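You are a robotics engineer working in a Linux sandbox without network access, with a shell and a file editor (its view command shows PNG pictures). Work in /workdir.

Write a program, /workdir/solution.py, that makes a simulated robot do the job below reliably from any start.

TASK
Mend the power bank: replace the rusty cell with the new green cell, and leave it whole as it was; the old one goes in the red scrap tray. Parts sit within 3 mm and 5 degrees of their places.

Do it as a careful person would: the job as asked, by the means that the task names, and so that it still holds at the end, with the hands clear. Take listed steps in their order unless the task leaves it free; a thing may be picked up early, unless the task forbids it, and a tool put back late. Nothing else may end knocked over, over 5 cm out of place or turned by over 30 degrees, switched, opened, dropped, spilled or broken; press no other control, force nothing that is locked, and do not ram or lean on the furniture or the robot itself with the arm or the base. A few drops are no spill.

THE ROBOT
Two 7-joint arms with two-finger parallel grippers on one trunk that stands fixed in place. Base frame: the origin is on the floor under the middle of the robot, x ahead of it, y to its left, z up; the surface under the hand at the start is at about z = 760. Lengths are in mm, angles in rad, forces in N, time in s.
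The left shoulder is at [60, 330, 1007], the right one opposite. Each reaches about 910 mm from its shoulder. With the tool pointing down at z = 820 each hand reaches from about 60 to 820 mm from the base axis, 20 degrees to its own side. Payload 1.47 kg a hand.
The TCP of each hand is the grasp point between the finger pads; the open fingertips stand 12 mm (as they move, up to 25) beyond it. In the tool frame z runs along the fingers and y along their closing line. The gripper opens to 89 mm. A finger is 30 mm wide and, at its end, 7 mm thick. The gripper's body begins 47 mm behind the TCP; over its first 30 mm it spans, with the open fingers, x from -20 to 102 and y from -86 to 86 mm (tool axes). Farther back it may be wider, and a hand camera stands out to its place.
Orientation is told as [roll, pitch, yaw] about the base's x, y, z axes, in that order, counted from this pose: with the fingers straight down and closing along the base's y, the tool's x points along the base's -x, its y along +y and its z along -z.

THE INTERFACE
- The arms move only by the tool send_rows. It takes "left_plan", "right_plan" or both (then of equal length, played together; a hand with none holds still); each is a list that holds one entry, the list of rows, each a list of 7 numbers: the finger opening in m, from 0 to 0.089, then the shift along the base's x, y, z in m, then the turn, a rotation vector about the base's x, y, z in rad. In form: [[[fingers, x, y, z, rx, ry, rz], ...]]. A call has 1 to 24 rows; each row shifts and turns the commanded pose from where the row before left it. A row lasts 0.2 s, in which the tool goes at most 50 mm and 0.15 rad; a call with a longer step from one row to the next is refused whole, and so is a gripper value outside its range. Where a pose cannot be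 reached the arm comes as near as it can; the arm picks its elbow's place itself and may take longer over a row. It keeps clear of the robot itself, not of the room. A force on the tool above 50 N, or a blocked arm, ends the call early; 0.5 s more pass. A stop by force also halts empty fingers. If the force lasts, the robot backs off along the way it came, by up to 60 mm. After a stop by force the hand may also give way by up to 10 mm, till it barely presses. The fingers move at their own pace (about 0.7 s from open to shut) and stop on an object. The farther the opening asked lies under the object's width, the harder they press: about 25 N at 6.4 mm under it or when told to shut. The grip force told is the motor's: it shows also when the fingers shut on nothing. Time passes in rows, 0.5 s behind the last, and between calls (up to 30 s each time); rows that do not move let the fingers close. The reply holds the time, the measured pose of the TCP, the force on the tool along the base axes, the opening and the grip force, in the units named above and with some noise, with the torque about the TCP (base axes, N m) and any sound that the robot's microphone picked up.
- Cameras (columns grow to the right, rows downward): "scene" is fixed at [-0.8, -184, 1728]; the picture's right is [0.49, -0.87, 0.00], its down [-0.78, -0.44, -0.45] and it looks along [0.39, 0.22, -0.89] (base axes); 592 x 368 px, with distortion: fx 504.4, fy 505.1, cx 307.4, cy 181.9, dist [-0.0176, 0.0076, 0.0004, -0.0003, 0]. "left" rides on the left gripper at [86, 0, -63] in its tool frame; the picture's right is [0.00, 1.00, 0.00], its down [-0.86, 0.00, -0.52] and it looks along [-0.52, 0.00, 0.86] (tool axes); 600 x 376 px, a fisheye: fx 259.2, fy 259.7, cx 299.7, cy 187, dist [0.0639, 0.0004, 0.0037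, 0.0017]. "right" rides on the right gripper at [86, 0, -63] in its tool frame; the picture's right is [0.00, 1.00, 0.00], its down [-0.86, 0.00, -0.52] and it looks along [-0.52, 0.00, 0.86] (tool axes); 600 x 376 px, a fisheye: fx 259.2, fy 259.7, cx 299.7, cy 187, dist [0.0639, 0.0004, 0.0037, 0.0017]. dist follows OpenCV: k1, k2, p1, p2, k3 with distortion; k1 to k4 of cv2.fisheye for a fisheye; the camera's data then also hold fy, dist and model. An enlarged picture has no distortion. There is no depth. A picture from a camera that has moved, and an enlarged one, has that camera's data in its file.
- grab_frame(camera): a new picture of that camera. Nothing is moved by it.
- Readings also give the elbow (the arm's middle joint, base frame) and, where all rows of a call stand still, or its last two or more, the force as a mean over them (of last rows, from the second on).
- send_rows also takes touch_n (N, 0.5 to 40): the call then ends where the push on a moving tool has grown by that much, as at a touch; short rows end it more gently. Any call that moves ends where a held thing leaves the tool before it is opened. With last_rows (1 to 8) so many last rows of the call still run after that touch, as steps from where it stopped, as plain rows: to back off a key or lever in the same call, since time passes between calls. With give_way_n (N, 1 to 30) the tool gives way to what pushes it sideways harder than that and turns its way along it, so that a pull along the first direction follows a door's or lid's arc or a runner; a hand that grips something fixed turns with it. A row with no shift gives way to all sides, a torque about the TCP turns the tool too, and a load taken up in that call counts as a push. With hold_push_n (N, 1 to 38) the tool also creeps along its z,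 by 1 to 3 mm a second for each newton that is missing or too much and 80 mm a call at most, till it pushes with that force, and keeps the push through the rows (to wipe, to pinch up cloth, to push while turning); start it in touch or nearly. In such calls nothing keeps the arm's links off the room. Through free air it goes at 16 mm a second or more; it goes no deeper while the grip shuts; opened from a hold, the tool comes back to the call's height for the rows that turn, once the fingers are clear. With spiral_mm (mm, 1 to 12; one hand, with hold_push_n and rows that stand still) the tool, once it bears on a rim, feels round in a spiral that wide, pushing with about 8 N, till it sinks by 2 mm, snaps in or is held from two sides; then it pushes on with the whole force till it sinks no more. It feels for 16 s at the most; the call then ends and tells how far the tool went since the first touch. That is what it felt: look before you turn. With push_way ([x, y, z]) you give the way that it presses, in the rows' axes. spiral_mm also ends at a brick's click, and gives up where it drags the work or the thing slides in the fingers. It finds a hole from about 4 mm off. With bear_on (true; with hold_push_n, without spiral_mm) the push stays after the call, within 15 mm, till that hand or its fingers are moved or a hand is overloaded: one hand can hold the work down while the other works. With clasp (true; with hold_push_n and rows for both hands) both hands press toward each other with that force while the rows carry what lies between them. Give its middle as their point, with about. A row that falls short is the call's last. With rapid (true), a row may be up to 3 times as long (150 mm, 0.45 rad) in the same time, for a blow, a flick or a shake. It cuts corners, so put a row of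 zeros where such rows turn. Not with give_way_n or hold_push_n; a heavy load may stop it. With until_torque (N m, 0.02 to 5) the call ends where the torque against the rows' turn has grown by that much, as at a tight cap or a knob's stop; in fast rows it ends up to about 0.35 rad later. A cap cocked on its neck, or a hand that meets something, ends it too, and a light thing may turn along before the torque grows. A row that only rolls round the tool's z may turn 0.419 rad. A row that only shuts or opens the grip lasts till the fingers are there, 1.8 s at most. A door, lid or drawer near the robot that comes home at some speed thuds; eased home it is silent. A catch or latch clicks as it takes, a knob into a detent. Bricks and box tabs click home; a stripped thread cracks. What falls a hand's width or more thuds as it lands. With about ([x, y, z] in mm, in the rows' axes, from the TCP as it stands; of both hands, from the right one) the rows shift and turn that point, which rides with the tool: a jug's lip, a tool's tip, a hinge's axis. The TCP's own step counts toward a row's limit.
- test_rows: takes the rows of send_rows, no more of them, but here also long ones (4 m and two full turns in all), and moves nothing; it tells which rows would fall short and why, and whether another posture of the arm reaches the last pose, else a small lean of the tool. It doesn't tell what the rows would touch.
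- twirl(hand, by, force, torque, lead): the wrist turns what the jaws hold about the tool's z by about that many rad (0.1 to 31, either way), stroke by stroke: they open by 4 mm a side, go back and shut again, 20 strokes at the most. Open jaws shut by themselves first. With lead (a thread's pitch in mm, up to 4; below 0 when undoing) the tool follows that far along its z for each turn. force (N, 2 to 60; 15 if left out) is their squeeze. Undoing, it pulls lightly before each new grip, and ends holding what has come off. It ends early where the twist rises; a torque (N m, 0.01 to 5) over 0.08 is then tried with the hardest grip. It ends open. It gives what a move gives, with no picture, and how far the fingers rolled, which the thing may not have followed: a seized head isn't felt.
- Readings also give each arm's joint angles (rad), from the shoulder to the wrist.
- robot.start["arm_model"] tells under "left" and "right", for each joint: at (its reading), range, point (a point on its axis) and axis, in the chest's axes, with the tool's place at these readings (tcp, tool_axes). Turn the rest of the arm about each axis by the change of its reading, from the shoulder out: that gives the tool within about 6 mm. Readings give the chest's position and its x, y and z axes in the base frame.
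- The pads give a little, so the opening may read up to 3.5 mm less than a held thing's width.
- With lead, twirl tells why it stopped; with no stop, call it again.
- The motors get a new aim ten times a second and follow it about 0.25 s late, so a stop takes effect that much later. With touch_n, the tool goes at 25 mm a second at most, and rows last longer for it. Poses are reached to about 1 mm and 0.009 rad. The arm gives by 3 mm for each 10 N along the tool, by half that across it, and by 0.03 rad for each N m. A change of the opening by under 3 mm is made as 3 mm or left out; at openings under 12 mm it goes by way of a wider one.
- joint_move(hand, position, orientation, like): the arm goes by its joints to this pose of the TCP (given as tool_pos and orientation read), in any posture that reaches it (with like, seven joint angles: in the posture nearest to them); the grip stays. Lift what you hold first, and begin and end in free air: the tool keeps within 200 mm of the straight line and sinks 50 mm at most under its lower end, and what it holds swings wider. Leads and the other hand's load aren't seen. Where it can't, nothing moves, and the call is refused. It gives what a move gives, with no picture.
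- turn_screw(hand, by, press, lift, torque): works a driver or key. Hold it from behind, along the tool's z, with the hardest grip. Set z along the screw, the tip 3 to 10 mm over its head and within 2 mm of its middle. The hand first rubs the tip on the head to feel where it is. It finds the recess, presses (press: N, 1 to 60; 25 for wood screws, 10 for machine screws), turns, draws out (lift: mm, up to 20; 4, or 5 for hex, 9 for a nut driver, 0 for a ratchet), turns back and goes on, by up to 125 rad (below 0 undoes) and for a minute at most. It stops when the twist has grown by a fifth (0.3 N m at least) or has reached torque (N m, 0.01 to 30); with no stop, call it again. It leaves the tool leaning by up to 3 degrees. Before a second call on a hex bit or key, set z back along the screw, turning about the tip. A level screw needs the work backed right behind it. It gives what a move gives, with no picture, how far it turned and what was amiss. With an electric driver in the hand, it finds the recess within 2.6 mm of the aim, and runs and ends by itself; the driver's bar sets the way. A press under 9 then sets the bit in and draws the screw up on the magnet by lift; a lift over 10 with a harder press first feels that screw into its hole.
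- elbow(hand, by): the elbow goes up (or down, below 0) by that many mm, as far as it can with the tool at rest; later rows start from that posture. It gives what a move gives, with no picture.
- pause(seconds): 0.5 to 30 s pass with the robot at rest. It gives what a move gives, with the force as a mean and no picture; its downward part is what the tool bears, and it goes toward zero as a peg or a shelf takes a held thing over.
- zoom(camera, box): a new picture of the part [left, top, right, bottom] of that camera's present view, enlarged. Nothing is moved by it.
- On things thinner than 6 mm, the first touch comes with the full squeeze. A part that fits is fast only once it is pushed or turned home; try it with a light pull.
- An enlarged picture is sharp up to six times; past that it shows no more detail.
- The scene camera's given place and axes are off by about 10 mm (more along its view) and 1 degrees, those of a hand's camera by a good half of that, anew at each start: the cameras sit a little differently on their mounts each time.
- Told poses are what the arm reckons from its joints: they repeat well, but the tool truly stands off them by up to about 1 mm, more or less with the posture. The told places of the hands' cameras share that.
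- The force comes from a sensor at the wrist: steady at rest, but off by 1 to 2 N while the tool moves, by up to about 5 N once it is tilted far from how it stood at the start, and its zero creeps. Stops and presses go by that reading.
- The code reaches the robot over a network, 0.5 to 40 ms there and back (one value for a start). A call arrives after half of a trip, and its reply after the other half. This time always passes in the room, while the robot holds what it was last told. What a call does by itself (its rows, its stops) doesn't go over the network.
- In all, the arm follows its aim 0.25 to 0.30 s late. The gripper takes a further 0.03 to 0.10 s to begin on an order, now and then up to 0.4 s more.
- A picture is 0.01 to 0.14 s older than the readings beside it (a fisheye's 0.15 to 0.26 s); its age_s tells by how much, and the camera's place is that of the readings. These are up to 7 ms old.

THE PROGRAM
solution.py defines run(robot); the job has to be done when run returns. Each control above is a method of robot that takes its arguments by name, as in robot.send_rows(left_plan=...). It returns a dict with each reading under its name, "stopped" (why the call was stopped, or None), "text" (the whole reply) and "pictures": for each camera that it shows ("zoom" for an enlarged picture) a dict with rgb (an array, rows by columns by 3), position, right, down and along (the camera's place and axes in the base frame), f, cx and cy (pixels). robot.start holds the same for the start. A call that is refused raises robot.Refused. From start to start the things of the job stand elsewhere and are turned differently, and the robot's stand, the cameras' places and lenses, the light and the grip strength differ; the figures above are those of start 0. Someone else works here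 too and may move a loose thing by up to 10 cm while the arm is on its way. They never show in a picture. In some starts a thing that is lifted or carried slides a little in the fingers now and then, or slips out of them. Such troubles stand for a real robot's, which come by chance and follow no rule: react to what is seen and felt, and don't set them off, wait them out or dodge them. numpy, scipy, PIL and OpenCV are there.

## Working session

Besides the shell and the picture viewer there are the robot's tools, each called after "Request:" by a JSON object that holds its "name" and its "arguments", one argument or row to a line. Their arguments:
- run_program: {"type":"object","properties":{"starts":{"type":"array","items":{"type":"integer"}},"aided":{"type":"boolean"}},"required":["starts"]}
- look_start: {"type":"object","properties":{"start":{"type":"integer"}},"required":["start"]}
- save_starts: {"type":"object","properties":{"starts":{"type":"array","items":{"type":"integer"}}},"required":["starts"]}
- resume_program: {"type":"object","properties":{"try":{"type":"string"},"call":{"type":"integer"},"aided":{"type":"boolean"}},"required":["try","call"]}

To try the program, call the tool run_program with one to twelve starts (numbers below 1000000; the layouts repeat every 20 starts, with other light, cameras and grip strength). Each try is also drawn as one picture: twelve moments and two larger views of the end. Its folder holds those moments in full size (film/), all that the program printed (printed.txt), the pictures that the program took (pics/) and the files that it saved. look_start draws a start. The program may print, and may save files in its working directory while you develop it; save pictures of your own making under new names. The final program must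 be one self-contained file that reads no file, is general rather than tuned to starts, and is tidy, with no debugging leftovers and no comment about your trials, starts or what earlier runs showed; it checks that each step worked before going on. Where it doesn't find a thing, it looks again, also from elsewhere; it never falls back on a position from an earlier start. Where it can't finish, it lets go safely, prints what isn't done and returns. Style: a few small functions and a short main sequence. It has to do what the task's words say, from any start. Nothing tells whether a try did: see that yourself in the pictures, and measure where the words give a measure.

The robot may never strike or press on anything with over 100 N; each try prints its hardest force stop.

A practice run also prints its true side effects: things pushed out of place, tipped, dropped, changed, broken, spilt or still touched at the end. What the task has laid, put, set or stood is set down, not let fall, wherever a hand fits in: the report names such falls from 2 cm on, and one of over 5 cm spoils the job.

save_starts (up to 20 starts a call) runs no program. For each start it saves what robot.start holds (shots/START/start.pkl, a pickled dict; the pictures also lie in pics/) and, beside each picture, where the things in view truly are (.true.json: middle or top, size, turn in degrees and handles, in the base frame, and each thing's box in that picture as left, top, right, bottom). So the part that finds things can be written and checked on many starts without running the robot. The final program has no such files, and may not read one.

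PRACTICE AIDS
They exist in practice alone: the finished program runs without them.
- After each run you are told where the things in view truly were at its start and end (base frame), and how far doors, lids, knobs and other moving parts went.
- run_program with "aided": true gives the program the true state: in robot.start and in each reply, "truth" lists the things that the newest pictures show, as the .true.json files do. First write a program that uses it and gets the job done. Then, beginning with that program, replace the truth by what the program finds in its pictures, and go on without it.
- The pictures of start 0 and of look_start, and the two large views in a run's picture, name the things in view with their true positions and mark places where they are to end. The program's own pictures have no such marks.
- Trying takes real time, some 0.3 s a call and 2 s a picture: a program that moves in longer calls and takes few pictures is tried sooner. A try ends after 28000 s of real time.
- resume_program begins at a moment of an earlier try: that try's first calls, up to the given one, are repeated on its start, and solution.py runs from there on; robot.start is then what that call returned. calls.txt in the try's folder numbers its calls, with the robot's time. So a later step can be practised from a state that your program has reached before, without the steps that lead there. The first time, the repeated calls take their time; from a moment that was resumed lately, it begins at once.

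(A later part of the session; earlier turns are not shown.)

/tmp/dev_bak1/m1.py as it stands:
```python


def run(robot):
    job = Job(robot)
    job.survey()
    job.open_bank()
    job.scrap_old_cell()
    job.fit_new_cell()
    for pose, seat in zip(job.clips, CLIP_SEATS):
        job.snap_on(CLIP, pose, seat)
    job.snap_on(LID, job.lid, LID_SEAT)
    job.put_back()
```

```bash
cd /workdir && sed -n 1,330p dev/job.py
```

```text
# The things

@dataclass(eq=False)
class Part:
    name: str
    outlines: list
    colour: object              # what sets its edge off from the surroundings
    tint: object                # what fills it
    least_score: float
    tips: float = 0             # height of the fingertips over its underside in a grip
    seat: object = None         # its pose in the case
    ends: object = None         # what tells its ends apart

    @property
    def size(self):
        return np.ptp(self.outlines[0], axis=0)

    def width_in(self, hold):
        """Its width between the fingers."""
        return self.size[np.argmax(np.abs(hold[:2, 1]))]

    def grasp(self, along=0, yaw=0):
        return frame(z=self.tips + fingertips(self.width_in(frame(yaw=yaw))), yaw=yaw) @ frame(along)

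    def holds(self):
        """Ways to grip it: by the middle, crosswise, and with the fingers flush with either end."""
        length, width = self.size[:2]
        return [self.grasp(side * min(abs(extent / 2 - 15) + 2, 30), yaw) for side in (0, 1, -1)
                for yaw, extent, gap in ((0, length, width), (np.pi / 2, width, length)) if gap < 70]


BANK = Part("power bank", [slab(111.2, 57.2, 5.6, 30.3), slab(111.2, 57.2, 5.6, 10, 30.3)], pale, pale, 0.7, 13.4)
CASE = Part("case", [slab(112, 58, 6, 0, 11)], blue, blue, 0.4, 2, ends=by_terminals)
LID = Part("lid", [slab(111.2, 57.2, 5.6, 20.3), slab(111.2, 57.2, 5.6, 0, 20.3)], pale, pale, 0.7, 3.4, frame(z=10))
CLIPS = [Part(name, [slab(12, 49, 2, 6), slab(12, 49, 2, 0, 6), slab(6, 49, 1, 12)], pale, pale, 0.7, 0.8,
              frame(post, 0, 21.5)) for name, post in (("middle clip", 6), ("end clip", -36))]
NEW_CELL = Part("new cell", [rod(64.5, 9.1)], green_or_crimson, green, 0.33, 4, ends=by_collar)
OLD_CELL = Part("rusty cell", [rod(64.5, 9.1)], red, rusty, 0.4, 4)
TRAY = Part("scrap tray", [slab(130, 85, 9, 2, 24)], red, red, 0.4)

CELL_SEATS = frame(-15, 14.5, 2.6), frame(-15, -14.5, 2.6)
# What a fit may change, out of x, y, z, yaw, pitch and roll
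ALONG, FLAT, RAISED, PITCHED, ROLLED, ANYHOW = (0,), (0, 1, 3), range(4), range(5), (0, 1, 2, 3, 5), range(6)

TABLETOP = frame(z=TABLE), np.arange(180, 900, 1.5), np.arange(-850, 500, 1.5)
LOOKOUTS = [frame(330, -140, 1100), frame(400, -400, 1100, -0.9), frame(300, 20, 1100), frame(400, -200, 1100, 1.57)]
LEFT_REST = frame(280, 480, 1100, np.pi / 2)
VICE = frame(16, 0, -7.5, pitch=np.pi / 2)      # the left hand's hold on the case
HAND_SHAPE = [(x, side * y, z) for side in (-1, 1) for x, y, z in [
    (-112, 18, 58), (-112, 18, 95), (-60, 18, 100), (58, 18, 82), (15, 45, -25), (-15, 45, -25), (15, 72, 45),
    (-15, 72, 45), *[(x, y, z) for x, y in ((-40, 16), (-20, 40), (20, 40), (40, 16)) for z in (100, 160, 220, 280)]]]
# Where parts are laid aside, counted from the bench: the free place on the table where the case is worked on
PARKING = (-160, 0), (-120, -95), (-200, -95), (-20, -95), (-290, 0), (-290, -95), (-120, -175), (-200, -175)
CARRY = 35.0                    # height of a load over the table on its way
RIM = 10.0                      # height of the case's rim


def fingertips(opening):
    """How far the fingertips stand beyond the TCP."""
    return np.interp(opening, [0, 18, 30, 45, 58, 70, 89], [24.5, 25.2, 24.9, 23.3, 21.4, 18.8, 12])


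def corners(part, pose, margin=6):
    low, high = part.outlines[0].min(0) - margin, part.outlines[0].max(0) + margin
    return carry(pose, [(x, y, z) for x in (low[0], high[0]) for y in (low[1], high[1]) for z in (low[2], high[2])])


def overhead(pose):
    """The hand's pose that has the camera nearly straight above a place."""
    return frame(pose[0, 3] - 70, pose[1, 3], TABLE + 100, np.pi)


def over(case, pose):
    return bool(np.all(np.abs(between(case, pose)[:2, 3]) < [58, 31]))


def best_fit(shot, part, pose, free):
    """The better of a close and a wide search. The close one may take the case's inner lip for its edge."""
    outlines = part.outlines[:2] if 2 in free else part.outlines      # a clip stands on edge on the table only
    close, wide = [max((fit(shot, outline, part.colour, pose @ frame(pitch=lean), free, reaches)
                        for outline in outlines for lean in ((0, 0.2, -0.2) if 4 in free else (0,))),
                       key=lambda result: result[0]) for reaches in ((3, 2, 1.5), (10, 5, 2.5, 1.5))]
    return close if close[0] >= wide[0] + 0.1 * (part is CASE) else wide


def inside(shot, part, pose):
    """Colours from within a part's outline."""
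    xs, ys, zs = part.outlines[0].T
    return plan_view(shot, pose @ frame(z=zs.mean()), *[np.linspace(-0.8, 0.8, 9) * v.max() for v in (xs, ys)])[0]


def measure(shot, part, guess, free=FLAT, loose=False, in_view=1.0):
    """The part's exact pose if the picture shows it near the guess, else None. A loose part may rest askew."""
    score, pose = best_fit(shot, part, guess, free)
    if loose and score < 0.75:
        askew = best_fit(shot, part, guess, ROLLED if part in CLIPS else ANYHOW)
        if askew[0] > 0.85 and askew[1][2, 3] > TABLE - 4:
            score, pose = askew
    filled = part is CASE or np.median(part.tint(inside(shot, part, pose))) >= 0.12
    if score < part.least_score * in_view or not filled:
        return None
    return part.ends(shot, pose) if part.ends else pose


def spot(shot, part, plane, xs, ys, free=FLAT):
    poses = [measure(shot, part, guess, free, part in (BANK, LID)) for guess in guesses(shot, part, plane, xs, ys)]
    return [pose for pose in poses if pose is not None]


def lying_on(shot, case, part):
    """Poses of such parts that sit in the case or lie on top of it."""
    def gleam(pose):
        rgb = inside(shot, part, pose)
        return part in CLIPS and np.median(rgb.min(-1) / (rgb.max(-1) + 1)) < 0.7

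    span = np.arange(-100, 100, 1.0)
    poses = [] if part.seat is None else [measure(shot, part, way @ part.seat, RAISED) for way in (case, case @ FLIP)]
    poses += spot(shot, part, case @ frame(z=10 if part is LID else 20), span, span, RAISED)
    return [pose for pose in poses if pose is not None and over(case, pose) and not gleam(pose)]


def contents(shot, seat):
    """The cell that lies in a seat, by its colour, or None."""
    rgb = plan_view(shot, seat @ frame(z=17), np.arange(-24, 17, 2), [-4, -2, 0, 2, 4])[0]
    return NEW_CELL if np.median(green(rgb)) > 0.15 else OLD_CELL if np.median(red(rgb)) > 0.12 else None


class Leaflet:
    """The leaning leaflet and the space behind it, which the hands keep out of."""

    def __init__(self, shot, tray):
        rgb, grid = plan_view(shot, *TABLETOP)
        white = (pale(rgb) > 0.22) & (grid[..., 0] > tray[0, 3])
        sheets = blobs(white, grid)
        if not sheets:
            raise Setback("the leaflet is not in sight")
        self.foot = np.median([sheets[0][sheets[0][:, 1] == y, 0].min() for y in np.unique(sheets[0][:, 1])])
        margin = (white & (np.abs(grid[..., 0] - self.foot) < 25)).astype(np.uint8)
        self.edge = blobs(cv2.morphologyEx(margin, cv2.MORPH_CLOSE, np.ones((1, 5))), grid)[0][:, 1].min()

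    def distance(self, points):
        x, y, z = np.transpose(points)
        return np.max([self.edge - y, 0.89 * (self.foot + 0.5 * (z - TABLE) - x), z - TABLE - 270], 0).min()

    def hides(self, shot, pose):
        return self.distance(np.linspace(shot.camera[:3, 3], pose[:3, 3], 80)) < -15


# Looking and handling

class Worker(Rig):
    """Finds, takes and sets down loose parts with the right hand."""

    def __init__(self, robot):
        super().__init__(robot)
        self.lens = lens = robot.start["pictures"]["right"]
        axes = self.right.pose[:3, :3].T @ np.c_[lens["right"], lens["down"], lens["along"]]
        self.mount = frame(-86, 0, 63, *Rotation.from_matrix(axes).as_euler("xyz")[::-1])
        self.leaflet, self.bench = None, None
        self.fast = [*CLIPS, LID]       # the parts that are snapped on the case, the topmost last
        self.origins = {}               # where each part was first taken from

    def view(self, points=None):
        """A picture from the right hand, enlarged round the points if there are any."""
        self.right.rest()
        camera = self.right.pose @ self.mount
        if points is None:
            return Shot(self.call("grab_frame", camera="right")["pictures"]["right"], camera)
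        at = pixels(self.lens, carry(np.linalg.inv(camera), points))
        box = np.clip([*at.min(0) - 20, *at.max(0) + 20], [0, 0, 60, 60], [539, 315, 599, 375])
        return Shot(self.call("zoom", camera="right", box=[int(v) for v in box])["pictures"]["zoom"], camera)

    def sightings(self, shot, part):
        """Where the picture shows such a part lying on the table or on top of the open case."""
        poses = [pose for pose in spot(shot, part, *TABLETOP) if not (self.leaflet and self.leaflet.hides(shot, pose))]
        if CASE not in self.places or part in (BANK, CASE, TRAY):
            return poses
        case = self.places[CASE]
        return [pose for pose in poses if not over(case, pose)] + lying_on(shot, case, part)

    def mistaken(self, part, pose, shot):
        """Whether what was seen there is really the other clip, or a cell that sits in the case."""
        case, eye = level(self.places[CASE]), shot.camera[:3, 3]
        if part in CLIPS:
            clip = CLIPS[1 - CLIPS.index(part)]
            others = [case @ clip.seat if clip in self.fast else self.places.get(clip)]
        else:
            others = [case @ seat for seat in CELL_SEATS if part is NEW_CELL]
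        for other in others:
            if other is not None:
                slid = frame(*(pose[:3, 3] - eye) * (other[2, 3] - pose[2, 3]) / (pose[2, 3] - eye[2])) @ pose
                if near(level(aligned(slid, other)), level(other), 6, 0.15):
                    return True
        return False

    def close_up(self, part, pose):
        """An enlarged picture of the place, and the pose of the loose part in it or None."""
        shot = self.view(corners(part, pose))
        on_case = part is not CASE and CASE in self.places and over(self.places[CASE], pose)
        free = RAISED if on_case or pose[2, 3] > TABLE + 5 or self.bench is None else FLAT
        seen = measure(shot, part, pose, free, loose=part not in (CASE, TRAY))
        return shot, None if seen is None or (CASE in self.places and self.mistaken(part, seen, shot)) else seen

    def find(self, part):
        """Looks for a part: from where the hand is, from higher up, then from the lookouts."""
        higher = frame(z=max(0, 980 - self.right.pose[2, 3])) @ self.right.pose
        last = self.places.get(part, self.right.pose)
        reach = 250 if part in CLIPS and part in self.places else np.inf
        for lookout in (self.right.pose, higher, *LOOKOUTS):
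            self.travel(lookout)
            for pose in sorted(self.sightings(self.view(), part), key=lambda p: np.linalg.norm((p - last)[:2, 3])):
                if near(pose, last, reach) and self.close_up(part, pose)[1] is not None:
                    self.places[part] = pose if part.ends else aligned(pose, last)
                    return self.places[part]
        raise Setback(f"the {part.name} is nowhere to be seen")

    def calibrate(self, bank):
        """Finds how the camera sits on the hand from views of the closed bank."""
        views, pose, span = [], bank, np.arange(-110, 110, 1.0)
        for x, y, z, yaw in ((-90, -60, 230, 1.57), (70, -30, 230, 1.57), (0, -10, 130, 1.57), (-10, -30, 140, 3.14),
                             (0, -20, 130, 4.71)):
            goal = frame(bank[0, 3] + x, bank[1, 3] + y, TABLE + z, yaw)
            while self.clearance(goal) < 20:
                goal = frame(y=-10) @ goal
            self.travel(goal)
            shot = self.view(corners(BANK, pose, 20))
            seen = [measure(shot, BANK, pose, RAISED), *spot(shot, BANK, pose, span, span, RAISED)]
            pose = next((pose for pose in seen if pose is not None), None)
            if pose is None:
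                raise Setback("the power bank is not where it was")
            views.append((tangents(shot, carry(pose, BANK.outlines[0]), pale, 2), shot.camera))

        def unpack(v):
            return frame(*v[:3], *v[3:6] / 100), bank @ frame(v[6], v[7], 0, v[8] / 50)

        def misfit(v):
            shift, pose = unpack(v)
            return np.concatenate([gaps(planes, camera @ shift, pose, BANK.outlines[0]) for planes, camera in views])

        values = np.zeros(9)
        for scale in (5, 1, 0.3):
            values = least_squares(misfit, values, loss="cauchy", f_scale=scale).x
        if np.percentile(np.abs(misfit(values)), 85) > 1.5:
            raise Setback("the views of the power bank do not agree")
        shift, self.places[BANK] = unpack(values)
        self.mount = self.mount @ shift

    def clearance(self, *hands):
        return min(self.leaflet.distance(carry(hand, HAND_SHAPE)) for hand in hands) if self.leaflet else np.inf

    def travel(self, goal):
        """Rises, goes over to the goal, round the leaflet if need be, and sinks onto it."""
        start, load = self.right.pose, self.right.load
        if near(start, goal, 15, 0.1):
            stops = [goal]
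        else:
            height = max(start[2, 3], goal[2, 3], TABLE + CARRY + (load.grasp()[2, 3] if load else 35))
            start, above = [frame(z=height - pose[2, 3]) @ pose for pose in (start, goal)]
            way = [frame(*start[:3, 3] * (1 - t) + above[:3, 3] * t, heading(start) + self.right.turn_to(goal) * t)
                   for t in np.linspace(0, 1, 30)]
            stops = [start, above, goal]
            if self.clearance(*way) < np.clip(self.clearance(way[0], way[-1]) - 1, 0, 20):
                corner = self.leaflet.foot - 100, self.leaflet.edge - 160, height
                stops[1:1] = frame(*corner, heading(start)), frame(*corner, heading(goal))
        for stop in stops:
            if not near(self.right.pose, stop, 2, 0.02):
                self.right.swing(stop)

    def best_hold(self, hold, *poses):
        """The hold or its half turn, whichever suits the wrist and the leaflet better with the part at these poses."""
        def ease(candidate):
            hands = [pose @ candidate for pose in poses]
            strain = max(0, *[abs(self.right.twist(hand) - np.pi) - np.pi + 0.6 for hand in hands])
            clear = self.clearance(*hands, *[frame(z=40) @ hand for hand in hands])
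            return min(clear, 25) - 100 * strain + np.sin(heading(hands[0])) - 0.02 * abs(self.right.turn_to(hands[0]))
        return max(hold, hold @ FLIP, key=ease)

    def follow(self, part, hover):
        """Hovers over a part, wherever it has got to, and measures it. Returns the picture."""
        for _ in range(6):
            pose = self.places[part] if part in self.places else self.find(part)
            self.travel(hover(pose))
            shot, seen = self.close_up(part, pose)
            if seen is None:
                self.find(part)
                continue
            self.places[part] = seen
            if near(hover(seen), self.right.pose, 8, 0.15):
                return shot
        raise Setback(f"the {part.name} could not be made out")

    def occupied(self, part, pose, length, width):
        """Whether another part is known to reach into such a rectangle of the table."""
        return any(overlap((pose, length, width), (place, *other.size[:2]))
                   for other, place in self.places.items() if other is not part)

    def seize(self, part, pose, hand):
        """Grips a part with the hand at the given pose. Returns False if something is in the way of the fingers."""
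        turn = frame(yaw=heading(between(pose, hand)))
        width = part.width_in(turn)
        self.right.open(width + np.clip(width / 2.5, 7, 13))
        self.right.move(hand @ frame(z=32))
        self.right.settle(hand @ frame(z=28))
        if self.right.feel(hand, 3) > 3.5:
            self.right.move(hand @ frame(z=42))
            return False
        self.right.grip(part, pose)
        x, _, z = between(turn, self.right.hold)[:3, 3]
        self.right.hold = turn @ frame(x, 0, z)
        self.origins.setdefault(part, pose)
        return True

    def by_case(self, part, pose):
        """Whether a cell or a clip may lean on the open case, so that its height and tilt are uncertain."""
        return (part.size[:2].min() < 20 and pose[2, 3] < TABLE + 17 and CASE in self.places
                and overlap((pose, *part.size[:2] + 20), (self.places[CASE], *CASE.size[:2])))

    def pick_off(self, part, pose, hand):
        """Tries to grip such a part at whatever height the fingers come to rest."""
        self.right.opening = part.width_in(between(pose, hand)) + 12
        self.travel(hand @ frame(z=48))
        lift = frame(z=self.right.feel(hand) + 1)
        self.right.move(lift @ hand)
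        with suppress(Setback):
            self.right.grip(part, lift @ pose)

    def take(self, part, *bound_for):
        """Grips a loose part by its middle. One that is hemmed in is taken another way, to be set down in the open."""
```

```bash
cd /workdir && sed -n 331,800p dev/job.py; cat dev/m1.py
```

```text
        def choice(pose):
            def awkward(k):
                width = part.width_in(holds[k])
                return self.occupied(part, pose @ holds[k], 33, width + 30), self.by_case(part, pose) * width
            return min(holds, key=awkward)

        def hand(pose):
            return pose @ self.best_hold(holds[choice(pose)], pose, *bound_for)

        def hover(pose):
            return overhead(pose) if self.by_case(part, pose) else hand(pose) @ frame(z=42)

        holds, self.right.opening = dict(enumerate(part.holds())), 70
        while holds and not self.right.load:
            self.follow(part, hover)
            pose = self.places[part]
            tried = choice(pose)
            if self.by_case(part, pose):
                self.pick_off(part, level(pose), hand(level(pose)))
            elif self.seize(part, pose, hand(pose)) and tried == 0:
                return
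            del holds[tried]
        raise Setback(f"the {part.name} was hemmed in")

    def check_hold(self):
        """Looks at the load and takes over the hold that the camera sees, unless it has slid too far or turned over."""
        part = self.right.load
        free, slack = (PITCHED, 11) if part in (BANK, LID) else (ALONG, 1.8)
        shot = self.view(corners(part, self.places[part]))
        seen = measure(shot, part, self.places[part], free, in_view=0.8)
        if part in CLIPS and (seen is None or not top_is_up(shot, aligned(seen, self.right.pose))):
            self.turn_over()
            raise Setback(f"the {part.name} was not top up")
        if seen is None or not near(seen, self.places[part], slack, 0.3):
            raise Setback(f"the {part.name} has slid in the fingers")
        self.right.hold, self.places[part] = between(seen, self.right.pose), seen

    def turn_over(self):
        """Sets a clip down and rolls it top up by quarter turns, each from a steep grip with the fingers' corners."""
        part, pose = self.right.load, self.bench @ frame(-360, -95)
        self.put(aligned(pose, self.places[part]))
        for _ in range(4):
            self.places[part] = pose
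            shot = self.follow(part, lambda clip: aligned(clip, self.bench) @ part.grasp() @ frame(z=42))
            pose = aligned(self.places[part], self.bench)
            steep, back = [pose @ frame(z=0.8, pitch=lean) @ frame(-15, 0, fingertips(49)) for lean in (1.1, -0.3)]
            if top_is_up(shot, pose):
                return
            self.travel(steep @ frame(z=32))
            if not self.seize(part, pose, steep):
                return
            self.travel(frame(z=20) @ back)
            self.right.feel(back)
            self.right.release()
            pose = pose @ frame(-4)

    def lower(self, pose, floor=TABLE):
        """Lowers the load until it touches. Returns how far above the floor that was."""
        bottom = carry(pose, self.right.load.outlines[0] * [1, 0, 0])[:, 2].min()
        self.travel(frame(z=floor + 12 - bottom) @ pose @ self.right.hold)
        return self.right.feel(frame(z=floor - 12 - bottom) @ pose @ self.right.hold) - 12

    def put(self, *places):
        """Sets the load down at the first of the places that is free."""
        part = self.right.load
        for place in places:
            if self.lower(place) < 5.5:
                break
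        self.right.release()
        self.places[part] = level(self.places[part])


# The job

class Job(Worker):
    def __init__(self, robot):
        super().__init__(robot)
        self.stance = None      # how the case stood when it was taken apart
        self.askew = False      # whether the clips have to come off again

    def park(self):
        """Sets the load down at a free place; the case and the whole bank go on the bench."""
        part, turn = self.right.load, frame(yaw=heading(self.right.hold))
        spots = [aligned(self.bench @ frame(x, y) @ turn, self.places[part]) for x, y in ((0, 0), *PARKING)]
        free = [spot for spot in spots[1:] if not self.occupied(part, spot, *part.size[:2] + 45)]
        self.put(*(spots[:1] + free if part in (BANK, CASE) else free)[:2])

    def survey(self):
        """Gets the left hand out of the way, finds the things, and chooses the place to work at."""
        self.left.move(frame(320, self.left.pose[1, 3] + 60, 1100))
        self.left.swing(LEFT_REST)
        self.travel(frame(330, -200, 1100, -0.3))
        self.travel(LOOKOUTS[0])
        picture, hand = self.view().picture, self.right.pose
        tray = self.find(TRAY)
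        self.leaflet = Leaflet(Shot(picture, hand @ self.mount), tray)
        self.calibrate(level(self.find(BANK)))
        self.leaflet = Leaflet(Shot(picture, hand @ self.mount), tray)
        self.travel(LOOKOUTS[0])
        cell = self.find(NEW_CELL)
        x, y = self.leaflet.foot - 70, self.leaflet.edge - 240
        self.bench = frame(x, min(y, cell[1, 3] - 120) if cell[0, 3] < x + 150 else y, TABLE, np.pi / 2)

    def clamp(self):
        """Holds the load up, end on to the left hand, which then grips the case below the seam."""
        part, turn = self.right.load, frame(yaw=heading(self.right.hold))
        tilted = frame(z=42) @ self.bench @ frame(pitch=-0.45)
        self.stance = self.bench @ turn @ (frame() if part is BANK else between(self.places[CASE], self.stance))
        self.travel(tilted @ turn @ self.right.hold)
        self.left.opening = 76
        self.left.swing(frame(y=280, z=220) @ self.bench)
        self.left.move(tilted @ VICE @ frame(z=100))
        if part is BANK:
            self.check_hold()
            self.travel(tilted @ turn @ self.right.hold)
        case = self.places[part] @ turn
        self.left.move(case @ VICE @ frame(z=70))
        if self.left.feel(case @ VICE, 4) > 6:
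            raise Setback("the left hand could not get round the case")
        self.left.grip(CASE, case)

    def withdraw_left(self):
        if not near(self.left.pose, LEFT_REST, 50):
            self.left.open(76)
            if self.left.pose[2, 3] < TABLE + 70:
                self.left.rise(100, 20)
            self.left.move(frame(y=280, z=220) @ self.bench)
            self.left.swing(LEFT_REST)

    def take_case(self, case):
        """Grips the open case by the end that it is headed away from."""
        if not self.seize(CASE, case, case @ CASE.grasp(-30)):
            raise Setback("something is in the way round the case")

    def unclamp(self):
        """Takes the case from the left hand, if it is there, and sets it down."""
        if self.left.load:
            self.right.opening = 71
            self.travel(self.places[CASE] @ frame(25, 0, 115))
            self.take_case(self.places[CASE])
            self.left.open(76)
            self.left.rise(100, 20)
            self.park()
            self.withdraw_left()

    def lay_aside(self):
        self.park()
        self.fast.pop()
        self.heard = ""

    def draw_off(self, slant=0.0):
        """Pulls the lid or a clip off the clamped case and sets it down."""
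        start, self.heard = self.right.pose, ""
        for height in (20, 29, 38):
            self.right.move(start @ frame(slant * height / 20, 0, height), 1)
            if "pop" in self.heard or self.right.read("force")[2] > -3:
                break
        else:
            self.right.move(start, 3)
            self.right.release()
            raise Setback("a snap fit does not come off")
        if self.right.load is LID:
            self.right.rise(12)
        self.lay_aside()

    def pull_lid(self):
        self.unclamp()
        self.take(BANK)
        self.clamp()
        del self.places[BANK]
        self.right.load, self.right.hold = LID, between(LID.seat, self.right.hold)
        self.draw_off()

    def look_at_vice(self):
        """A picture of the clamped case. Takes over the case's pose from it if that has swivelled in the fingers."""
        case = self.places[CASE]
        self.travel(case @ frame(25, 0, 115))
        shot = self.view(corners(BANK, case @ frame(z=-5), 12))
        seen = measure(shot, CASE, case, PITCHED)
        if seen is not None and not near(aligned(seen, case), case, 4, 0.1):
            self.places[CASE] = aligned(seen, case)
            self.left.hold = between(self.places[CASE], self.left.pose)
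        return shot

    def pull_clip(self, clip):
        """Pulls a clip off, or puts the case down if it has to be clamped anew for that."""
        if not self.left.load:
            case = self.inspect()[0] @ FLIP
            self.travel(case @ CASE.grasp(-30) @ frame(z=50))
            self.take_case(case)
            self.clamp()
            self.right.release()
        shot, case = self.look_at_vice(), self.places[CASE]
        poses = lying_on(shot, case, clip)
        lever = between(case, poses[0])[0, 3] - VICE[0, 3] if poses else -np.inf
        if lever < -45:         # not seen, or so far from the left hand that the case would swivel
            return self.unclamp()
        hand = aligned(poses[0], case @ frame(yaw=0.7)) @ clip.grasp() @ frame(z=-2)
        if self.seize(clip, aligned(poses[0], self.stance), hand):
            self.draw_off(0.35 * lever)

    def dismantle(self):
        """Takes off the lid and the clips. One that has popped off and then got away is gathered on the table."""
        for _ in range(8):
            if not self.fast:
                return self.unclamp()
            if "pop" in self.heard:
                self.unclamp()
                self.take(self.fast[-1])
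                self.lay_aside()
            elif LID in self.fast:
                self.pull_lid()
            else:
                self.pull_clip(self.fast[-1])
        raise Setback("the case is not clear yet")

    def inspect(self):
        """Measures the open case from above. Returns its pose and the picture."""
        shot = self.follow(CASE, lambda case: case @ self.best_hold(frame(z=35), case) @ frame(25, 0, 40))
        return level(self.places[CASE]), shot

    def reach_in(self, hand):
        """Sinks between the posts until the fingers touch the rim, feeling along the case for the gap."""
        goal = frame(z=TABLE + RIM + fingertips(18) - 1.5 - hand[2, 3]) @ hand
        self.travel(goal @ frame(z=32))
        for shift in (0, 0.7, -0.7, 1.4, -1.4, 2.1, -2.1):
            self.right.settle(goal @ frame(shift, 0, 23))
            if self.right.feel(goal @ frame(shift)) < 5:
                return
            self.right.move(goal @ frame(shift, 0, 23))
        raise Setback("the fingers do not go in between the posts")

    def lift_out(self, cell, seat):
        seat, self.right.opening = aligned(seat, frame(yaw=-np.pi / 2)), 22
        self.reach_in(seat)
        self.right.grip(cell, seat)
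        self.right.rise(24, 6)

    def over_tray(self, tray):
        """Where a cell is laid in the tray, leaning with the hand if the tray is far."""
        reach, bearing = self.right.from_shoulder(tray)
        lean = frame(*tray[:3, 3], bearing, -np.clip((reach - 640) / 300, 0, 0.4))
        return lean @ frame(yaw=heading(aligned(tray, frame(yaw=-np.pi / 2))) - bearing) @ frame(12)

    def look_in_tray(self):
        """Whether the rusty cell lies in the tray."""
        shot = self.follow(TRAY, lambda tray: frame(z=CARRY) @ self.over_tray(tray) @ OLD_CELL.grasp())
        floor = plan_view(shot, self.places[TRAY] @ frame(z=14), np.arange(-58, 58), np.arange(-36, 36))[0]
        return np.sum(rusty(floor) > 0.25) > 200

    def scrap_old_cell(self):
        case, shot = self.inspect()
        seats = [case @ seat for seat in CELL_SEATS if contents(shot, case @ seat) is OLD_CELL]
        if seats:
            self.lift_out(OLD_CELL, seats[0])
        elif self.look_in_tray():
            return
        else:
            self.find(OLD_CELL)
            self.take(OLD_CELL)
        self.right.hold = frame(yaw=heading(self.right.hold)) @ self.right.hold
        self.look_in_tray()
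        self.lower(self.over_tray(self.places[TRAY]), TABLE + 4)
        self.right.release(8)
        if not self.look_in_tray():
            raise Setback("the rusty cell is not in the tray")

    def bring(self, part, seat):
        """Fetches a part and carries it round the case and in over its end, where a fall would do the least harm."""
        def go(along, aside):
            shift = frame(*case[:3, :2] @ [along, aside] + [0, 0, TABLE + CARRY - seat[2, 3]])
            if not along or self.clearance(shift @ seat @ self.right.hold) > 20:
                self.travel(shift @ seat @ self.right.hold)

        case = aligned(level(self.places[CASE]), self.bench)
        self.take(part, seat)
        ends = np.array([-1, 1]) * (66 + part.size[0] / 2) - between(case, seat)[0, 3]
        go(np.clip(between(case, self.places[part])[0, 3] - between(case, seat)[0, 3], *ends), -90)
        go(0, -90)
        seen = measure(self.view(corners(CASE, case)), CASE, case, RAISED)
        if seen is None or not near(level(aligned(seen, case)), case, 3.5, 0.06):
            raise Setback("the case has been moved")
        self.check_hold()
        for along, aside in ((ends[1], -90), (ends[1], 0), (0, 0)):
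            go(along, aside)

    def fit_new_cell(self):
        for _ in range(4):
            case, shot = self.inspect()
            seats = [case @ seat for seat in CELL_SEATS]
            empty = [seat for seat in seats if contents(shot, seat) is not NEW_CELL]
            askew = [seat for seat in seats if not near(by_collar(shot, seat), seat, 3.5, 1)]
            if empty:
                self.bring(NEW_CELL, empty[0])
                self.reach_in(empty[0] @ self.right.hold)
                self.right.open(22)
                self.right.rise(30, 8)
            elif askew:
                self.lift_out(NEW_CELL, askew[0])
                self.park()
            else:
                return
        raise Setback("the cells are not both seated")

    def offer(self, case):
        """Lays a clip or the lid on its seat, feeling round for the place where it sinks in."""
        part = self.right.load
        middle, force = (-0.4, 3) if part is LID else (0.4, 13)
        for x, y in ((0, 0), (1.2, 0), (-1.2, 0), (0, 1.2), (0, -1.2)):
            seat = aligned(case @ frame(middle + x, y) @ part.seat, self.stance)
            if self.right.feel(seat @ frame(z=9) @ self.right.hold) < 2:
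                self.right.settle(seat @ frame(z=9) @ self.right.hold)
                self.right.press(seat @ frame(z=-7) @ self.right.hold, force)
            if between(seat, self.places[part])[2, 3] > 3.4:
                self.check_hold()
            if between(seat, self.places[part])[2, 3] <= 3.4:
                return self.right.release()
            self.right.rise(12)
        raise Setback(f"the {part.name} does not find its seat")

    def press_home(self, part):
        """Presses on a part with shut fingers, slanting inward by as much as the arm gives outward."""
        top = level(aligned(self.places[part], self.right.pose)) @ frame(z=part.seat[2, 3] + part.outlines[0][0, 2])
        self.right.open(0)
        for force in (32, 40):
            self.right.settle(frame(2, 0, fingertips(0) + 6) @ top)
            self.right.press(frame(-10, 0, fingertips(0) - 24) @ top, force)
            self.right.rise(12, 6)
            if "snap" in self.heard:
                return self.right.rise(24)
        raise Setback(f"the {part.name} did not snap home")

    def snap_on(self, part):
        """Fits a clip or the lid, the way round that it was."""
        if part in self.places and self.occupied(part, self.places[part], *part.size[:2]):
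            self.take(part)
            self.park()
        case, self.heard = self.inspect()[0], ""
        self.bring(part, aligned(case @ part.seat, self.stance))
        self.offer(case)
        self.press_home(part)
        self.fast.append(part)

    def fit_clips(self):
        if self.askew:
            self.dismantle()
            self.askew = False
        for clip in CLIPS:
            if clip not in self.fast:
                self.snap_on(clip)
        case, shot = self.inspect()
        for clip in CLIPS:
            seen = measure(shot, clip, case @ clip.seat, RAISED)
            if seen is None or not near(level(seen), level(case @ clip.seat), 8, 0.075):
                self.askew = True
                raise Setback(f"the {clip.name} sits askew")

    def fit_lid(self):
        self.snap_on(LID)
        self.places = {BANK: aligned(level(self.places[CASE]), self.stance), TRAY: self.places[TRAY]}

    def put_back(self):
        home = self.origins[BANK]
        self.take(BANK, home)
        self.put(home)
        self.follow(BANK, lambda bank: bank @ self.right.hold @ frame(z=42))
        if not near(self.places[BANK], home, 20, 0.2):
            raise Setback("the power bank is not back in its place")

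    def recover(self):
        """Sets down what the right hand still holds, and draws back the left hand unless it has the case."""
        if not self.left.load and self.bench is not None:
            self.withdraw_left()
        if self.right.load:
            self.park()
            return
        if self.right.read("grip_force") > 5:
            self.right.open(self.right.read("opening") + 6)
        self.right.rise(30)

    def let_go(self):
        self.recover()
        self.unclamp()
        self.right.rise(60)


def achieve(job, step):
    """Tries a step until it has worked, tidying up after each setback."""
    for attempt in range(8):
        try:
            if attempt:
                job.recover()
            step()
            return True
        except Exception as setback:    # whatever it is, nothing may be left hanging in a hand
            print(f"{step.__name__}: {setback}")
    return False


def run(robot):
    job = Job(robot)
    steps = [job.survey, job.dismantle, job.scrap_old_cell, job.fit_new_cell, job.fit_clips, job.fit_lid, job.put_back]
    while steps and achieve(job, steps[0]):
        steps.pop(0)
    achieve(job, job.let_go)
    print("Not done: " + ", ".join(step.__name__ for step in steps) if steps else "The power bank is mended.")
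```

```bash
cd /workdir && cat dev/chaos2.py dev/log.py dev/mk.sh dev/rep.py dev/story.py; echo -e '\nSEED, DROPS, ODDS = 1, 3, {"case": 0.45, "power bank": 0.12, "lid": 0.2, "rusty cell": 0.15}' > /tmp/cfg.py; cat dev/base.py dev/vis.py dev/job.py dev/m1.py dev/log.py /tmp/cfg.py dev/chaos2.py > solution.py; python -c "import solution"; rm -f log.txt
```

```text
# Practice only: lets go of carried things at random while the bank is taken apart.
class Chaos:
    def __init__(s, robot):
        s.r, s.start, s.Refused = robot, robot.start, robot.Refused
        s.rng = np.random.default_rng(int(robot.start["pictures"]["right"]["rgb"].sum()) + SEED); s.done = set()
    def __getattr__(s, n): return getattr(s.r, n)
    def send_rows(s, **k):
        job = JOB[0]; h = job.right; rows = np.array(k.get("right_plan", [[[0] * 7]])[0])
        if (h.load and h.load not in s.done and len(s.done) < DROPS and "scrap_old_cell" not in STATES and len(k) == 1 and "right_plan" in k
                and np.abs(rows[:, 1:4]).sum() > 0.01 and np.abs(rows[:, 1:4]).max() > 0.002 and not (h.load is BANK and job.left.load)):
            i = int(s.rng.integers(len(rows))) + 1
            end = frame(*rows[:i, 1:4].sum(0) * 1000) @ h.pose @ np.linalg.inv(h.hold)
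            if end[2, 3] > TABLE + 20 and s.rng.random() < ODDS.get(h.load.name, 0.15):
                s.done.add(h.load)
                s.r.send_rows(right_plan=[rows[:i].tolist()]); CALLS[0] += 1
                say("CHAOS drops", h.load.name, brief(end))
                s.r.send_rows(right_plan=[[[(h.width + 4) / 1000, 0, 0, 0, 0, 0, 0]] * 3]); CALLS[0] += 1
                return s.r.send_rows(right_plan=[[[h.opening / 1000, 0, 0, 0, 0, 0, 0]]])
        return s.r.send_rows(**k)
_run2 = run
def run(robot): _run2(Chaos(robot))


import pickle, traceback
np.set_printoptions(precision=1, suppress=True, linewidth=200)
SHOTS, JOB = [], []
_init = Job.__init__
def init(self, robot): _init(self, robot); JOB.append(self)
Job.__init__ = init
def brief(v):
    if isinstance(v, np.ndarray) and v.shape == (4, 4):
        return f"({v[0,3]:.1f} {v[1,3]:.1f} {v[2,3]:.1f} y{np.degrees(heading(v)):.1f} p{np.degrees(np.arcsin(np.clip(-v[2,0],-1,1))):.1f})"
    if isinstance(v, Part): return v.name
    if isinstance(v, Shot): return ""
    if isinstance(v, (float, np.floating)): return f"{v:.1f}"
    if isinstance(v, (list, tuple)): return "[" + " ".join(brief(x) for x in v) + "]"
    return "" if callable(v) or isinstance(v, np.ndarray) else str(v)[:90]
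LOG = open("log.txt", "w")
CALLS = [0]
def say(*a): print(f"#{CALLS[0]}", *a, file=LOG, flush=True)
def traced(cls, name, after=lambda s: ""):
    f = getattr(cls, name)
    def g(self, *a, **k):
        try:
            r = f(self, *a, **k)
        except Exception as e:
            say(name, brief(a), "RAISED", str(e)[:150]); raise
        say(name, brief(a), "->", brief(r), after(self))
        return r
    g.__name__ = name
    setattr(cls, name, g)
def state(h): return f"{h.side[0]}{brief(h.pose)} F{h.read('force')} op{h.read('opening')}/{h.read('grip_force')}"
class Spy:
    def __init__(s, robot): s.r = robot; s.start = robot.start; s.Refused = robot.Refused
    def __getattr__(s, n):
        def f(**k):
            r = getattr(s.r, n)(**k); CALLS[0] += 1
            if r.get("truth") and r.get("pictures"):
                say("truth", "; ".join(f"{t['name'].replace('power bank ','').replace(' cell','').replace('cell ','')} {t['centre']} {t['yaw']:.0f}/{t.get('tilt')}".replace(".0", "").replace(",", "") for t in r["truth"]
                    if "centre" in t and any(w in t["name"] for w in ("bank", "green", "rusty", "clip"))))
            if r.get("truth") and JOB and JOB[0].right.load and r.get("pictures"):
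                h = JOB[0].right; key = {"power bank": "lid", "new cell": "green", "case": "case"}.get(h.load.name, h.load.name.replace("middle ", "").replace("end ", ""))
                ts = [t for t in r["truth"] if key in t["name"] and "centre" in t]
                if ts:
                    t = min(ts, key=lambda t: np.linalg.norm(t["centre"] - h.pose[:3, 3]))
                    say("inhand", h.load.name, carry(np.linalg.inv(h.pose), t["centre"]), "yaw", round((t["yaw"] - np.degrees(heading(h.pose)) + 90) % 180 - 90), "tilt", t.get("tilt"), "hold", brief(h.hold))
            extra = [l for l in r["text"].split("\n") if l and not l.startswith(("left_", "right_", "chest", "time", "left joints allow", "right joints allow", "picture")) and "as much as was asked" not in l]
            if extra and n not in ("zoom", "grab_frame"): say("reply", r["time"], str(extra)[:200], r["right_tool_pos"])
            return r
        return f
for n in ("find", "take", "lower", "look_in_tray", "recover", "clamp", "draw_off", "snap_on", "bring",
          "dismantle", "scrap_old_cell", "fit_new_cell", "fit_clips", "put_back"): traced(Job, n)
traced(Job, "check_hold", lambda s: brief(s.right.hold))
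traced(Job, "seize", lambda s: brief(s.right.hold) + f" clear {s.clearance(s.right.pose):.0f}")
traced(Job, "calibrate", lambda s: brief(s.places[BANK]))
_move = Hand.move
def move(self, goal, step=30.0, *a, **k):
    r = _move(self, goal, step, *a, **k)
    if step == 1 and not k: say("pull", state(self), state(self.rig.left), self.rig.left.read("moment"))
    return r
Hand.move = move
STATES = {}
_achieve = achieve
def achieve(job, step):
    r = _achieve(job, step)
    STATES[step.__name__] = dict(call=CALLS[0], places={p.name: v.tolist() for p, v in job.places.items()}, origins={p.name: v.tolist() for p, v in job.origins.items()},
        mount=job.mount.tolist(), leaflet=(job.leaflet.foot, job.leaflet.edge) if job.leaflet else None, bench=np.asarray(job.bench).tolist(), stance=np.asarray(job.stance).tolist(), fast=[p.name for p in job.fast],
        lens={k: (v if isinstance(v, str) else np.asarray(v).tolist()) for k, v in job.lens.items() if k != "rgb"})
    pickle.dump(STATES, open("states.pkl", "wb"))
    return r
traced(Job, "pick_off")
traced(Job, "offer"); traced(Job, "turn_over")
traced(Job, "press_home", lambda s: s.heard)
traced(Job, "survey", lambda s: brief([s.leaflet.foot, s.leaflet.edge, s.bench]))
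traced(Job, "travel", lambda s: f"clear {s.clearance(s.right.pose):.0f} j7 {s.right.read('joint angles')[6]} elbow {s.right.read('elbow')[2]}")
for n in ("feel", "press", "grip"): traced(Hand, n, state)
_measure, _fit, SCORES = measure, fit, []
def fit(*a):
    r = _fit(*a); SCORES.append(r[0]); return r
def measure(shot, part, pose, free=FLAT, loose=False, in_view=1.0):
    SCORES.clear(); r = _measure(shot, part, pose, free, loose, in_view)
    say("measure", brief((part, pose)), len(free), "->", brief(r), " ".join(f"{s:.2f}" for s in SCORES)); return r
_contents = contents
def contents(shot, seat):
    rgb = plan_view(shot, seat @ frame(z=17), np.arange(-24, 17, 2), [-4, -2, 0, 2, 4])[0]
    r = _contents(shot, seat); say("contents", brief(r), f"{np.median(green(rgb)):.2f} {np.median(red(rgb)):.2f}"); return r
_view = Job.view
def view(self, points=None):
    r = _view(self, points); SHOTS.append((CALLS[0], {k: v for k, v in r[0].items() if k != "rgb"}, r[1], self.right.pose)); return r
Job.view = view
_run = run
def run(robot):
    try:
        _run(Spy(robot))
    except Exception:
        say(traceback.format_exc()); print(traceback.format_exc()[-200:])
    pickle.dump(SHOTS, open("shots.pkl", "wb"))
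#!/bin/bash
cat "$@" > /workdir/solution.py
import sys,glob,re
pat=sys.argv[2] if len(sys.argv)>2 else r"RAISED|left the tool|Error"
for run in sorted(glob.glob(f'runs/{sys.argv[1]}_*'),key=lambda r:int(r.split('start')[1])):
    print('==',run[5:]); last=None
    for l in open(run+'/log.txt'):
        if re.search(pat,l):
            n=l.split()[0]
            if 'RAISED' in l and n==last: continue
            if 'RAISED' in l: last=n
            print(l.strip().replace('; the commanded pose is now the measured one','').replace(' p-0.0','').replace(' p0.0','')[:170])
"""story.py RUN FROM TO part : short account of one part"""
import sys,re
run,a,b,key=sys.argv[1].replace('_','_start'),int(sys.argv[2]),int(sys.argv[3]),sys.argv[4]
name={'green':'new cell','rusty':'rusty cell'}.get(key,key); last=None; prev=None
for l in open(f'runs/{run}/log.txt'):
    m=re.match(r'#(\d+) (.*)',l)
    if not m or not a<=int(m[1])<=b: continue
    t=m[2]
    if t.startswith('truth'):
        s='; '.join(x for x in t[6:].split('; ') if x.startswith((key,'case')))
        if s!=last: print('#'+m[1],'T',s); last=s
    elif re.match('CHAOS|grip|feel|press |find|lower|check_hold|turn_over|inhand',t) or ('RAISED' in t and prev!=m[1]) or (t.startswith('measure') and name in t[:22] and ('None' not in t or len(sys.argv)>5)) or 'heard' in t or 'force on' in t:
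        if 'RAISED' in t:
            if prev==m[1]: continue
            prev=m[1]
        print('#'+m[1],re.sub(r' p-?0\.[0-4]| F\[.*| r\(.*','',t)[:150])
```

Request:
{"name": "run_program", "arguments": {
  "starts": [80,81,82,83,84,85],
  "aided": true
}}

```text
start 80: the program ran to its end; ended at 585 s after 455 calls; force stops 0; side effects: none; picture: runs/056_start80/film.png
truly, at the start (base frame, mm): power bank case middle [395.0, -225.0, 773.0], turned -19.0 degrees; green cell middle [511.0, -167.0, 769.0], turned 2.0 degrees; power bank lid middle [395.0, -225.0, 780.0], turned -19.0 degrees; red scrap tray top [311.0, 131.0, 764.0], turned -95.0 degrees; leaflet middle [486.0, 161.0, 893.0], turned -89.0 degrees; warming plate middle [685.0, 50.0, 794.0], turned 90.0 degrees; cell rest middle [334.0, -17.0, 766.0], turned -68.0 degrees; red scrap tray middle [311.0, 131.0, 772.0], turned -95.0 degrees; suction cup middle [650.0, -210.0, 781.0], turned 90.0 degrees; warming plate cord middle [672.0, 255.0, 767.0]
truly, at the end (base frame, mm): power bank case middle [395.0, -224.0, 773.0], turned -20.0 degrees; green cell middle [376.0, -233.0, 772.0], turned -20.0 degrees; power bank lid middle [395.0, -224.0, 780.0], turned -19.0 degrees; rusty cell middle [310.0, 119.0, 773.0], turned -96.0 degrees; red scrap tray top [311.0, 132.0, 764.0], turned -95.0 degrees; cell rest middle [334.0, -17.0, 766.0], turned -68.0 degrees; suction cup middle [650.0, -210.0, 781.0], turned 90.0 degrees; red scrap tray middle [311.0, 132.0, 772.0], turned -95.0 degrees; leaflet middle [486.0, 161.0, 893.0], turned -89.0 degrees; warming plate middle [685.0, 50.0, 794.0], turned 90.0 degrees
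truly, parts that move: screwdriver swivel cap turns from 0 (shut) to 360 (open) degrees: -0 at the start, -0 to -0 on the way, -0 at the end
dismantle: the power bank slipped out of the fingers
dismantle: the lid slipped out of the fingers
dismantle: the case slipped out of the fingers
fit_new_cell: the new cell is not between the fingers
The power bank is mended.

start 81: the program ran to its end; ended at 470 s after 363 calls; force stops 0; side effects: none; picture: runs/056_start81/film.png
truly, at the start (base frame, mm): power bank case middle [448.0, -148.0, 773.0], turned -114.0 degrees; green cell middle [416.0, -38.0, 769.0], turned -133.0 degrees; power bank lid middle [448.0, -148.0, 780.0], turned -114.0 degrees; red scrap tray top [367.0, 242.0, 764.0], turned -95.0 degrees; leaflet middle [537.0, 265.0, 893.0], turned -90.0 degrees; cell rest middle [363.0, 57.0, 766.0], turned -83.0 degrees; red scrap tray middle [367.0, 242.0, 772.0], turned -95.0 degrees; suction cup middle [700.0, -110.0, 781.0], turned 90.0 degrees
truly, at the end (base frame, mm): power bank case middle [448.0, -148.0, 773.0], turned -114.0 degrees; green cell middle [440.0, -129.0, 772.0], turned -114.0 degrees; power bank lid middle [448.0, -148.0, 780.0], turned -114.0 degrees; rusty cell middle [371.0, 209.0, 783.0], turned -100.0 degrees; red scrap tray top [367.0, 242.0, 764.0], turned -95.0 degrees; cell rest middle [363.0, 57.0, 766.0], turned -83.0 degrees; suction cup middle [700.0, -110.0, 781.0], turned 90.0 degrees; leaflet middle [537.0, 265.0, 893.0], turned -90.0 degrees; red scrap tray middle [367.0, 242.0, 772.0], turned -95.0 degrees; warming plate middle [735.0, 150.0, 794.0], turned 90.0 degrees
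truly, parts that move: screwdriver swivel cap turns from 0 (shut) to 360 (open) degrees: -0 at the start, -0 to -0 on the way, -0 at the end
dismantle: the power bank slipped out of the fingers
scrap_old_cell: the rusty cell slipped out of the fingers
The power bank is mended.

start 82: the program ran to its end; ended at 920 s after 711 calls; force stops 0; side effects: none; picture: runs/056_start82/film.png
truly, at the start (base frame, mm): power bank case middle [462.0, -157.0, 773.0], turned -93.0 degrees; green cell middle [572.0, -263.0, 769.0], turned -76.0 degrees; power bank lid middle [462.0, -157.0, 780.0], turned -93.0 degrees; red scrap tray top [414.0, 172.0, 764.0], turned -78.0 degrees; leaflet middle [604.0, 190.0, 893.0], turned -90.0 degrees; red scrap tray middle [414.0, 172.0, 772.0], turned -78.0 degrees; cell rest middle [457.0, -8.0, 766.0], turned -98.0 degrees; warming plate middle [785.0, 100.0, 794.0], turned 90.0 degrees; warming plate cord middle [772.0, 305.0, 767.0]; suction cup middle [750.0, -160.0, 781.0], turned 90.0 degrees; warming plate plug middle [780.0, 393.0, 818.0], turned 0.0 degrees
truly, at the end (base frame, mm): power bank case middle [455.0, -409.0, 773.0], turned -78.0 degrees; green cell middle [434.0, -388.0, 780.0], turned -76.0 degrees; green cell middle [466.0, -391.0, 772.0], turned -77.0 degrees; cell clip middle [453.0, -332.0, 763.0], turned 100.0 degrees; cell clip middle [456.0, -415.0, 785.0], turned -76.0 degrees; power bank lid middle [444.0, -540.0, 770.0], turned -90.0 degrees; rusty cell middle [417.0, 143.0, 773.0], turned -80.0 degrees; red scrap tray top [414.0, 171.0, 764.0], turned -78.0 degrees; cell rest middle [457.0, -8.0, 766.0], turned -98.0 degrees; suction cup middle [750.0, -160.0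, 781.0], turned 90.0 degrees
truly, parts that move: screwdriver swivel cap turns from 0 (shut) to 360 (open) degrees: -0 at the start, -0 to -0 on the way, -0 at the end
scrap_old_cell: the rusty cell slipped out of the fingers
fit_clips: the middle clip is not between the fingers
fit_clips: the middle clip did not snap home
fit_clips: the middle clip did not snap home
fit_clips: the middle clip does not find its seat
fit_clips: the middle clip did not snap home
fit_clips: the middle clip did not snap home
fit_clips: the middle clip did not snap home
fit_clips: the end clip did not snap home
Not done: fit_clips, fit_lid, put_back

start 83: the program ran to its end; ended at 534 s after 415 calls; force stops 0; side effects: none; picture: runs/056_start83/film.png
truly, at the start (base frame, mm): power bank case middle [375.0, -283.0, 773.0], turned -42.0 degrees; green cell middle [272.0, -99.0, 769.0], turned -128.0 degrees; power bank lid middle [375.0, -283.0, 780.0], turned -42.0 degrees; red scrap tray top [327.0, 80.0, 764.0], turned -90.0 degrees; leaflet middle [484.0, 90.0, 893.0], turned -90.0 degrees; cell rest middle [335.0, -69.0, 766.0], turned -103.0 degrees; red scrap tray middle [327.0, 80.0, 772.0], turned -90.0 degrees; warming plate middle [685.0, 0.0, 794.0], turned 90.0 degrees; suction cup middle [650.0, -260.0, 781.0], turned 90.0 degrees
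truly, at the end (base frame, mm): power bank case middle [374.0, -283.0, 773.0], turned -42.0 degrees; green cell middle [354.0, -283.0, 772.0], turned -42.0 degrees; power bank lid middle [374.0, -283.0, 780.0], turned -42.0 degrees; rusty cell middle [328.0, 67.0, 773.0], turned -90.0 degrees; red scrap tray top [328.0, 81.0, 764.0], turned -90.0 degrees; cell rest middle [335.0, -69.0, 766.0], turned -103.0 degrees; suction cup middle [650.0, -260.0, 781.0], turned 90.0 degrees; leaflet middle [484.0, 90.0, 893.0], turned -90.0 degrees; red scrap tray middle [328.0, 81.0, 772.0], turned -90.0 degrees; warming plate middle [685.0, 0.0, 794.0], turned 90.0 degrees
truly, parts that move: screwdriver swivel cap turns from 0 (shut) to 360 (open) degrees: -0 at the start, -0 to -0 on the way, -0 at the end
dismantle: the lid slipped out of the fingers
dismantle: the case slipped out of the fingers
The power bank is mended.

start 84: the program ran to its end; ended at 804 s after 645 calls; force stops 0; side effects: none; picture: runs/056_start84/film.png
truly, at the start (base frame, mm): power bank case middle [513.0, -93.0, 773.0], turned -108.0 degrees; green cell middle [694.0, -102.0, 769.0], turned -147.0 degrees; power bank lid middle [513.0, -93.0, 780.0], turned -108.0 degrees; red scrap tray top [477.0, 270.0, 764.0], turned -93.0 degrees; cell rest middle [448.0, 118.0, 766.0], turned -105.0 degrees; red scrap tray middle [477.0, 270.0, 772.0], turned -93.0 degrees; leaflet middle [644.0, 233.0, 893.0], turned -89.0 degrees
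truly, at the end (base frame, mm): power bank case middle [513.0, -92.0, 773.0], turned -109.0 degrees; green cell middle [504.0, -74.0, 772.0], turned -109.0 degrees; power bank lid middle [513.0, -92.0, 780.0], turned -109.0 degrees; rusty cell middle [479.0, 252.0, 773.0], turned -93.0 degrees; red scrap tray top [478.0, 270.0, 764.0], turned -93.0 degrees; cell rest middle [448.0, 118.0, 766.0], turned -105.0 degrees; suction cup middle [800.0, -110.0, 781.0], turned 90.0 degrees; leaflet middle [644.0, 233.0, 893.0], turned -89.0 degrees; red scrap tray middle [478.0, 270.0, 772.0], turned -93.0 degrees; warming plate middle [835.0, 150.0, 794.0], turned 90.0 degrees
truly, parts that move: screwdriver swivel cap turns from 0 (shut) to 360 (open) degrees: -0 at the start, -0 to -0 on the way, -0 at the end
dismantle: the end clip slipped out of the fingers
dismantle: the case slipped out of the fingers
dismantle: the case slipped out of the fingers
fit_new_cell: the new cell slipped out of the fingers
fit_clips: the end clip was hemmed in
fit_clips: the end clip slipped out of the fingers
fit_clips: the end clip was not top up
fit_clips: the end clip slipped out of the fingers
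The power bank is mended.

start 85: the program ran to its end; ended at 570 s after 435 calls; force stops 0; side effects: none; picture: runs/056_start85/film.png
truly, at the start (base frame, mm): power bank case middle [553.0, -263.0, 773.0], turned -42.0 degrees; green cell middle [418.0, -257.0, 769.0], turned -131.0 degrees; power bank lid middle [553.0, -263.0, 780.0], turned -42.0 degrees; red scrap tray top [356.0, 139.0, 764.0], turned -86.0 degrees; leaflet middle [552.0, 138.0, 893.0], turned -91.0 degrees; cell rest middle [375.0, -56.0, 766.0], turned -55.0 degrees; red scrap tray middle [356.0, 139.0, 772.0], turned -86.0 degrees
truly, at the end (base frame, mm): power bank case middle [554.0, -263.0, 773.0], turned -42.0 degrees; green cell middle [533.0, -264.0, 772.0], turned -42.0 degrees; power bank lid middle [554.0, -263.0, 780.0], turned -42.0 degrees; rusty cell middle [358.0, 128.0, 773.0], turned -85.0 degrees; red scrap tray top [356.0, 139.0, 764.0], turned -86.0 degrees; suction cup middle [700.0, -210.0, 781.0], turned 90.0 degrees; cell rest middle [375.0, -56.0, 766.0], turned -55.0 degrees; warming plate middle [735.0, 50.0, 794.0], turned 90.0 degrees; leaflet middle [552.0, 138.0, 893.0], turned -91.0 degrees; magnifying glass middle [895.0, -40.0, 769.0], turned 98.0 degrees
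truly, parts that move: screwdriver swivel cap turns from 0 (shut) to 360 (open) degrees: -0 at the start, -0 to -0 on the way, -0 at the end
dismantle: the lid slipped out of the fingers
dismantle: the case slipped out of the fingers
scrap_old_cell: the rusty cell slipped out of the fingers
The power bank is mended.
```

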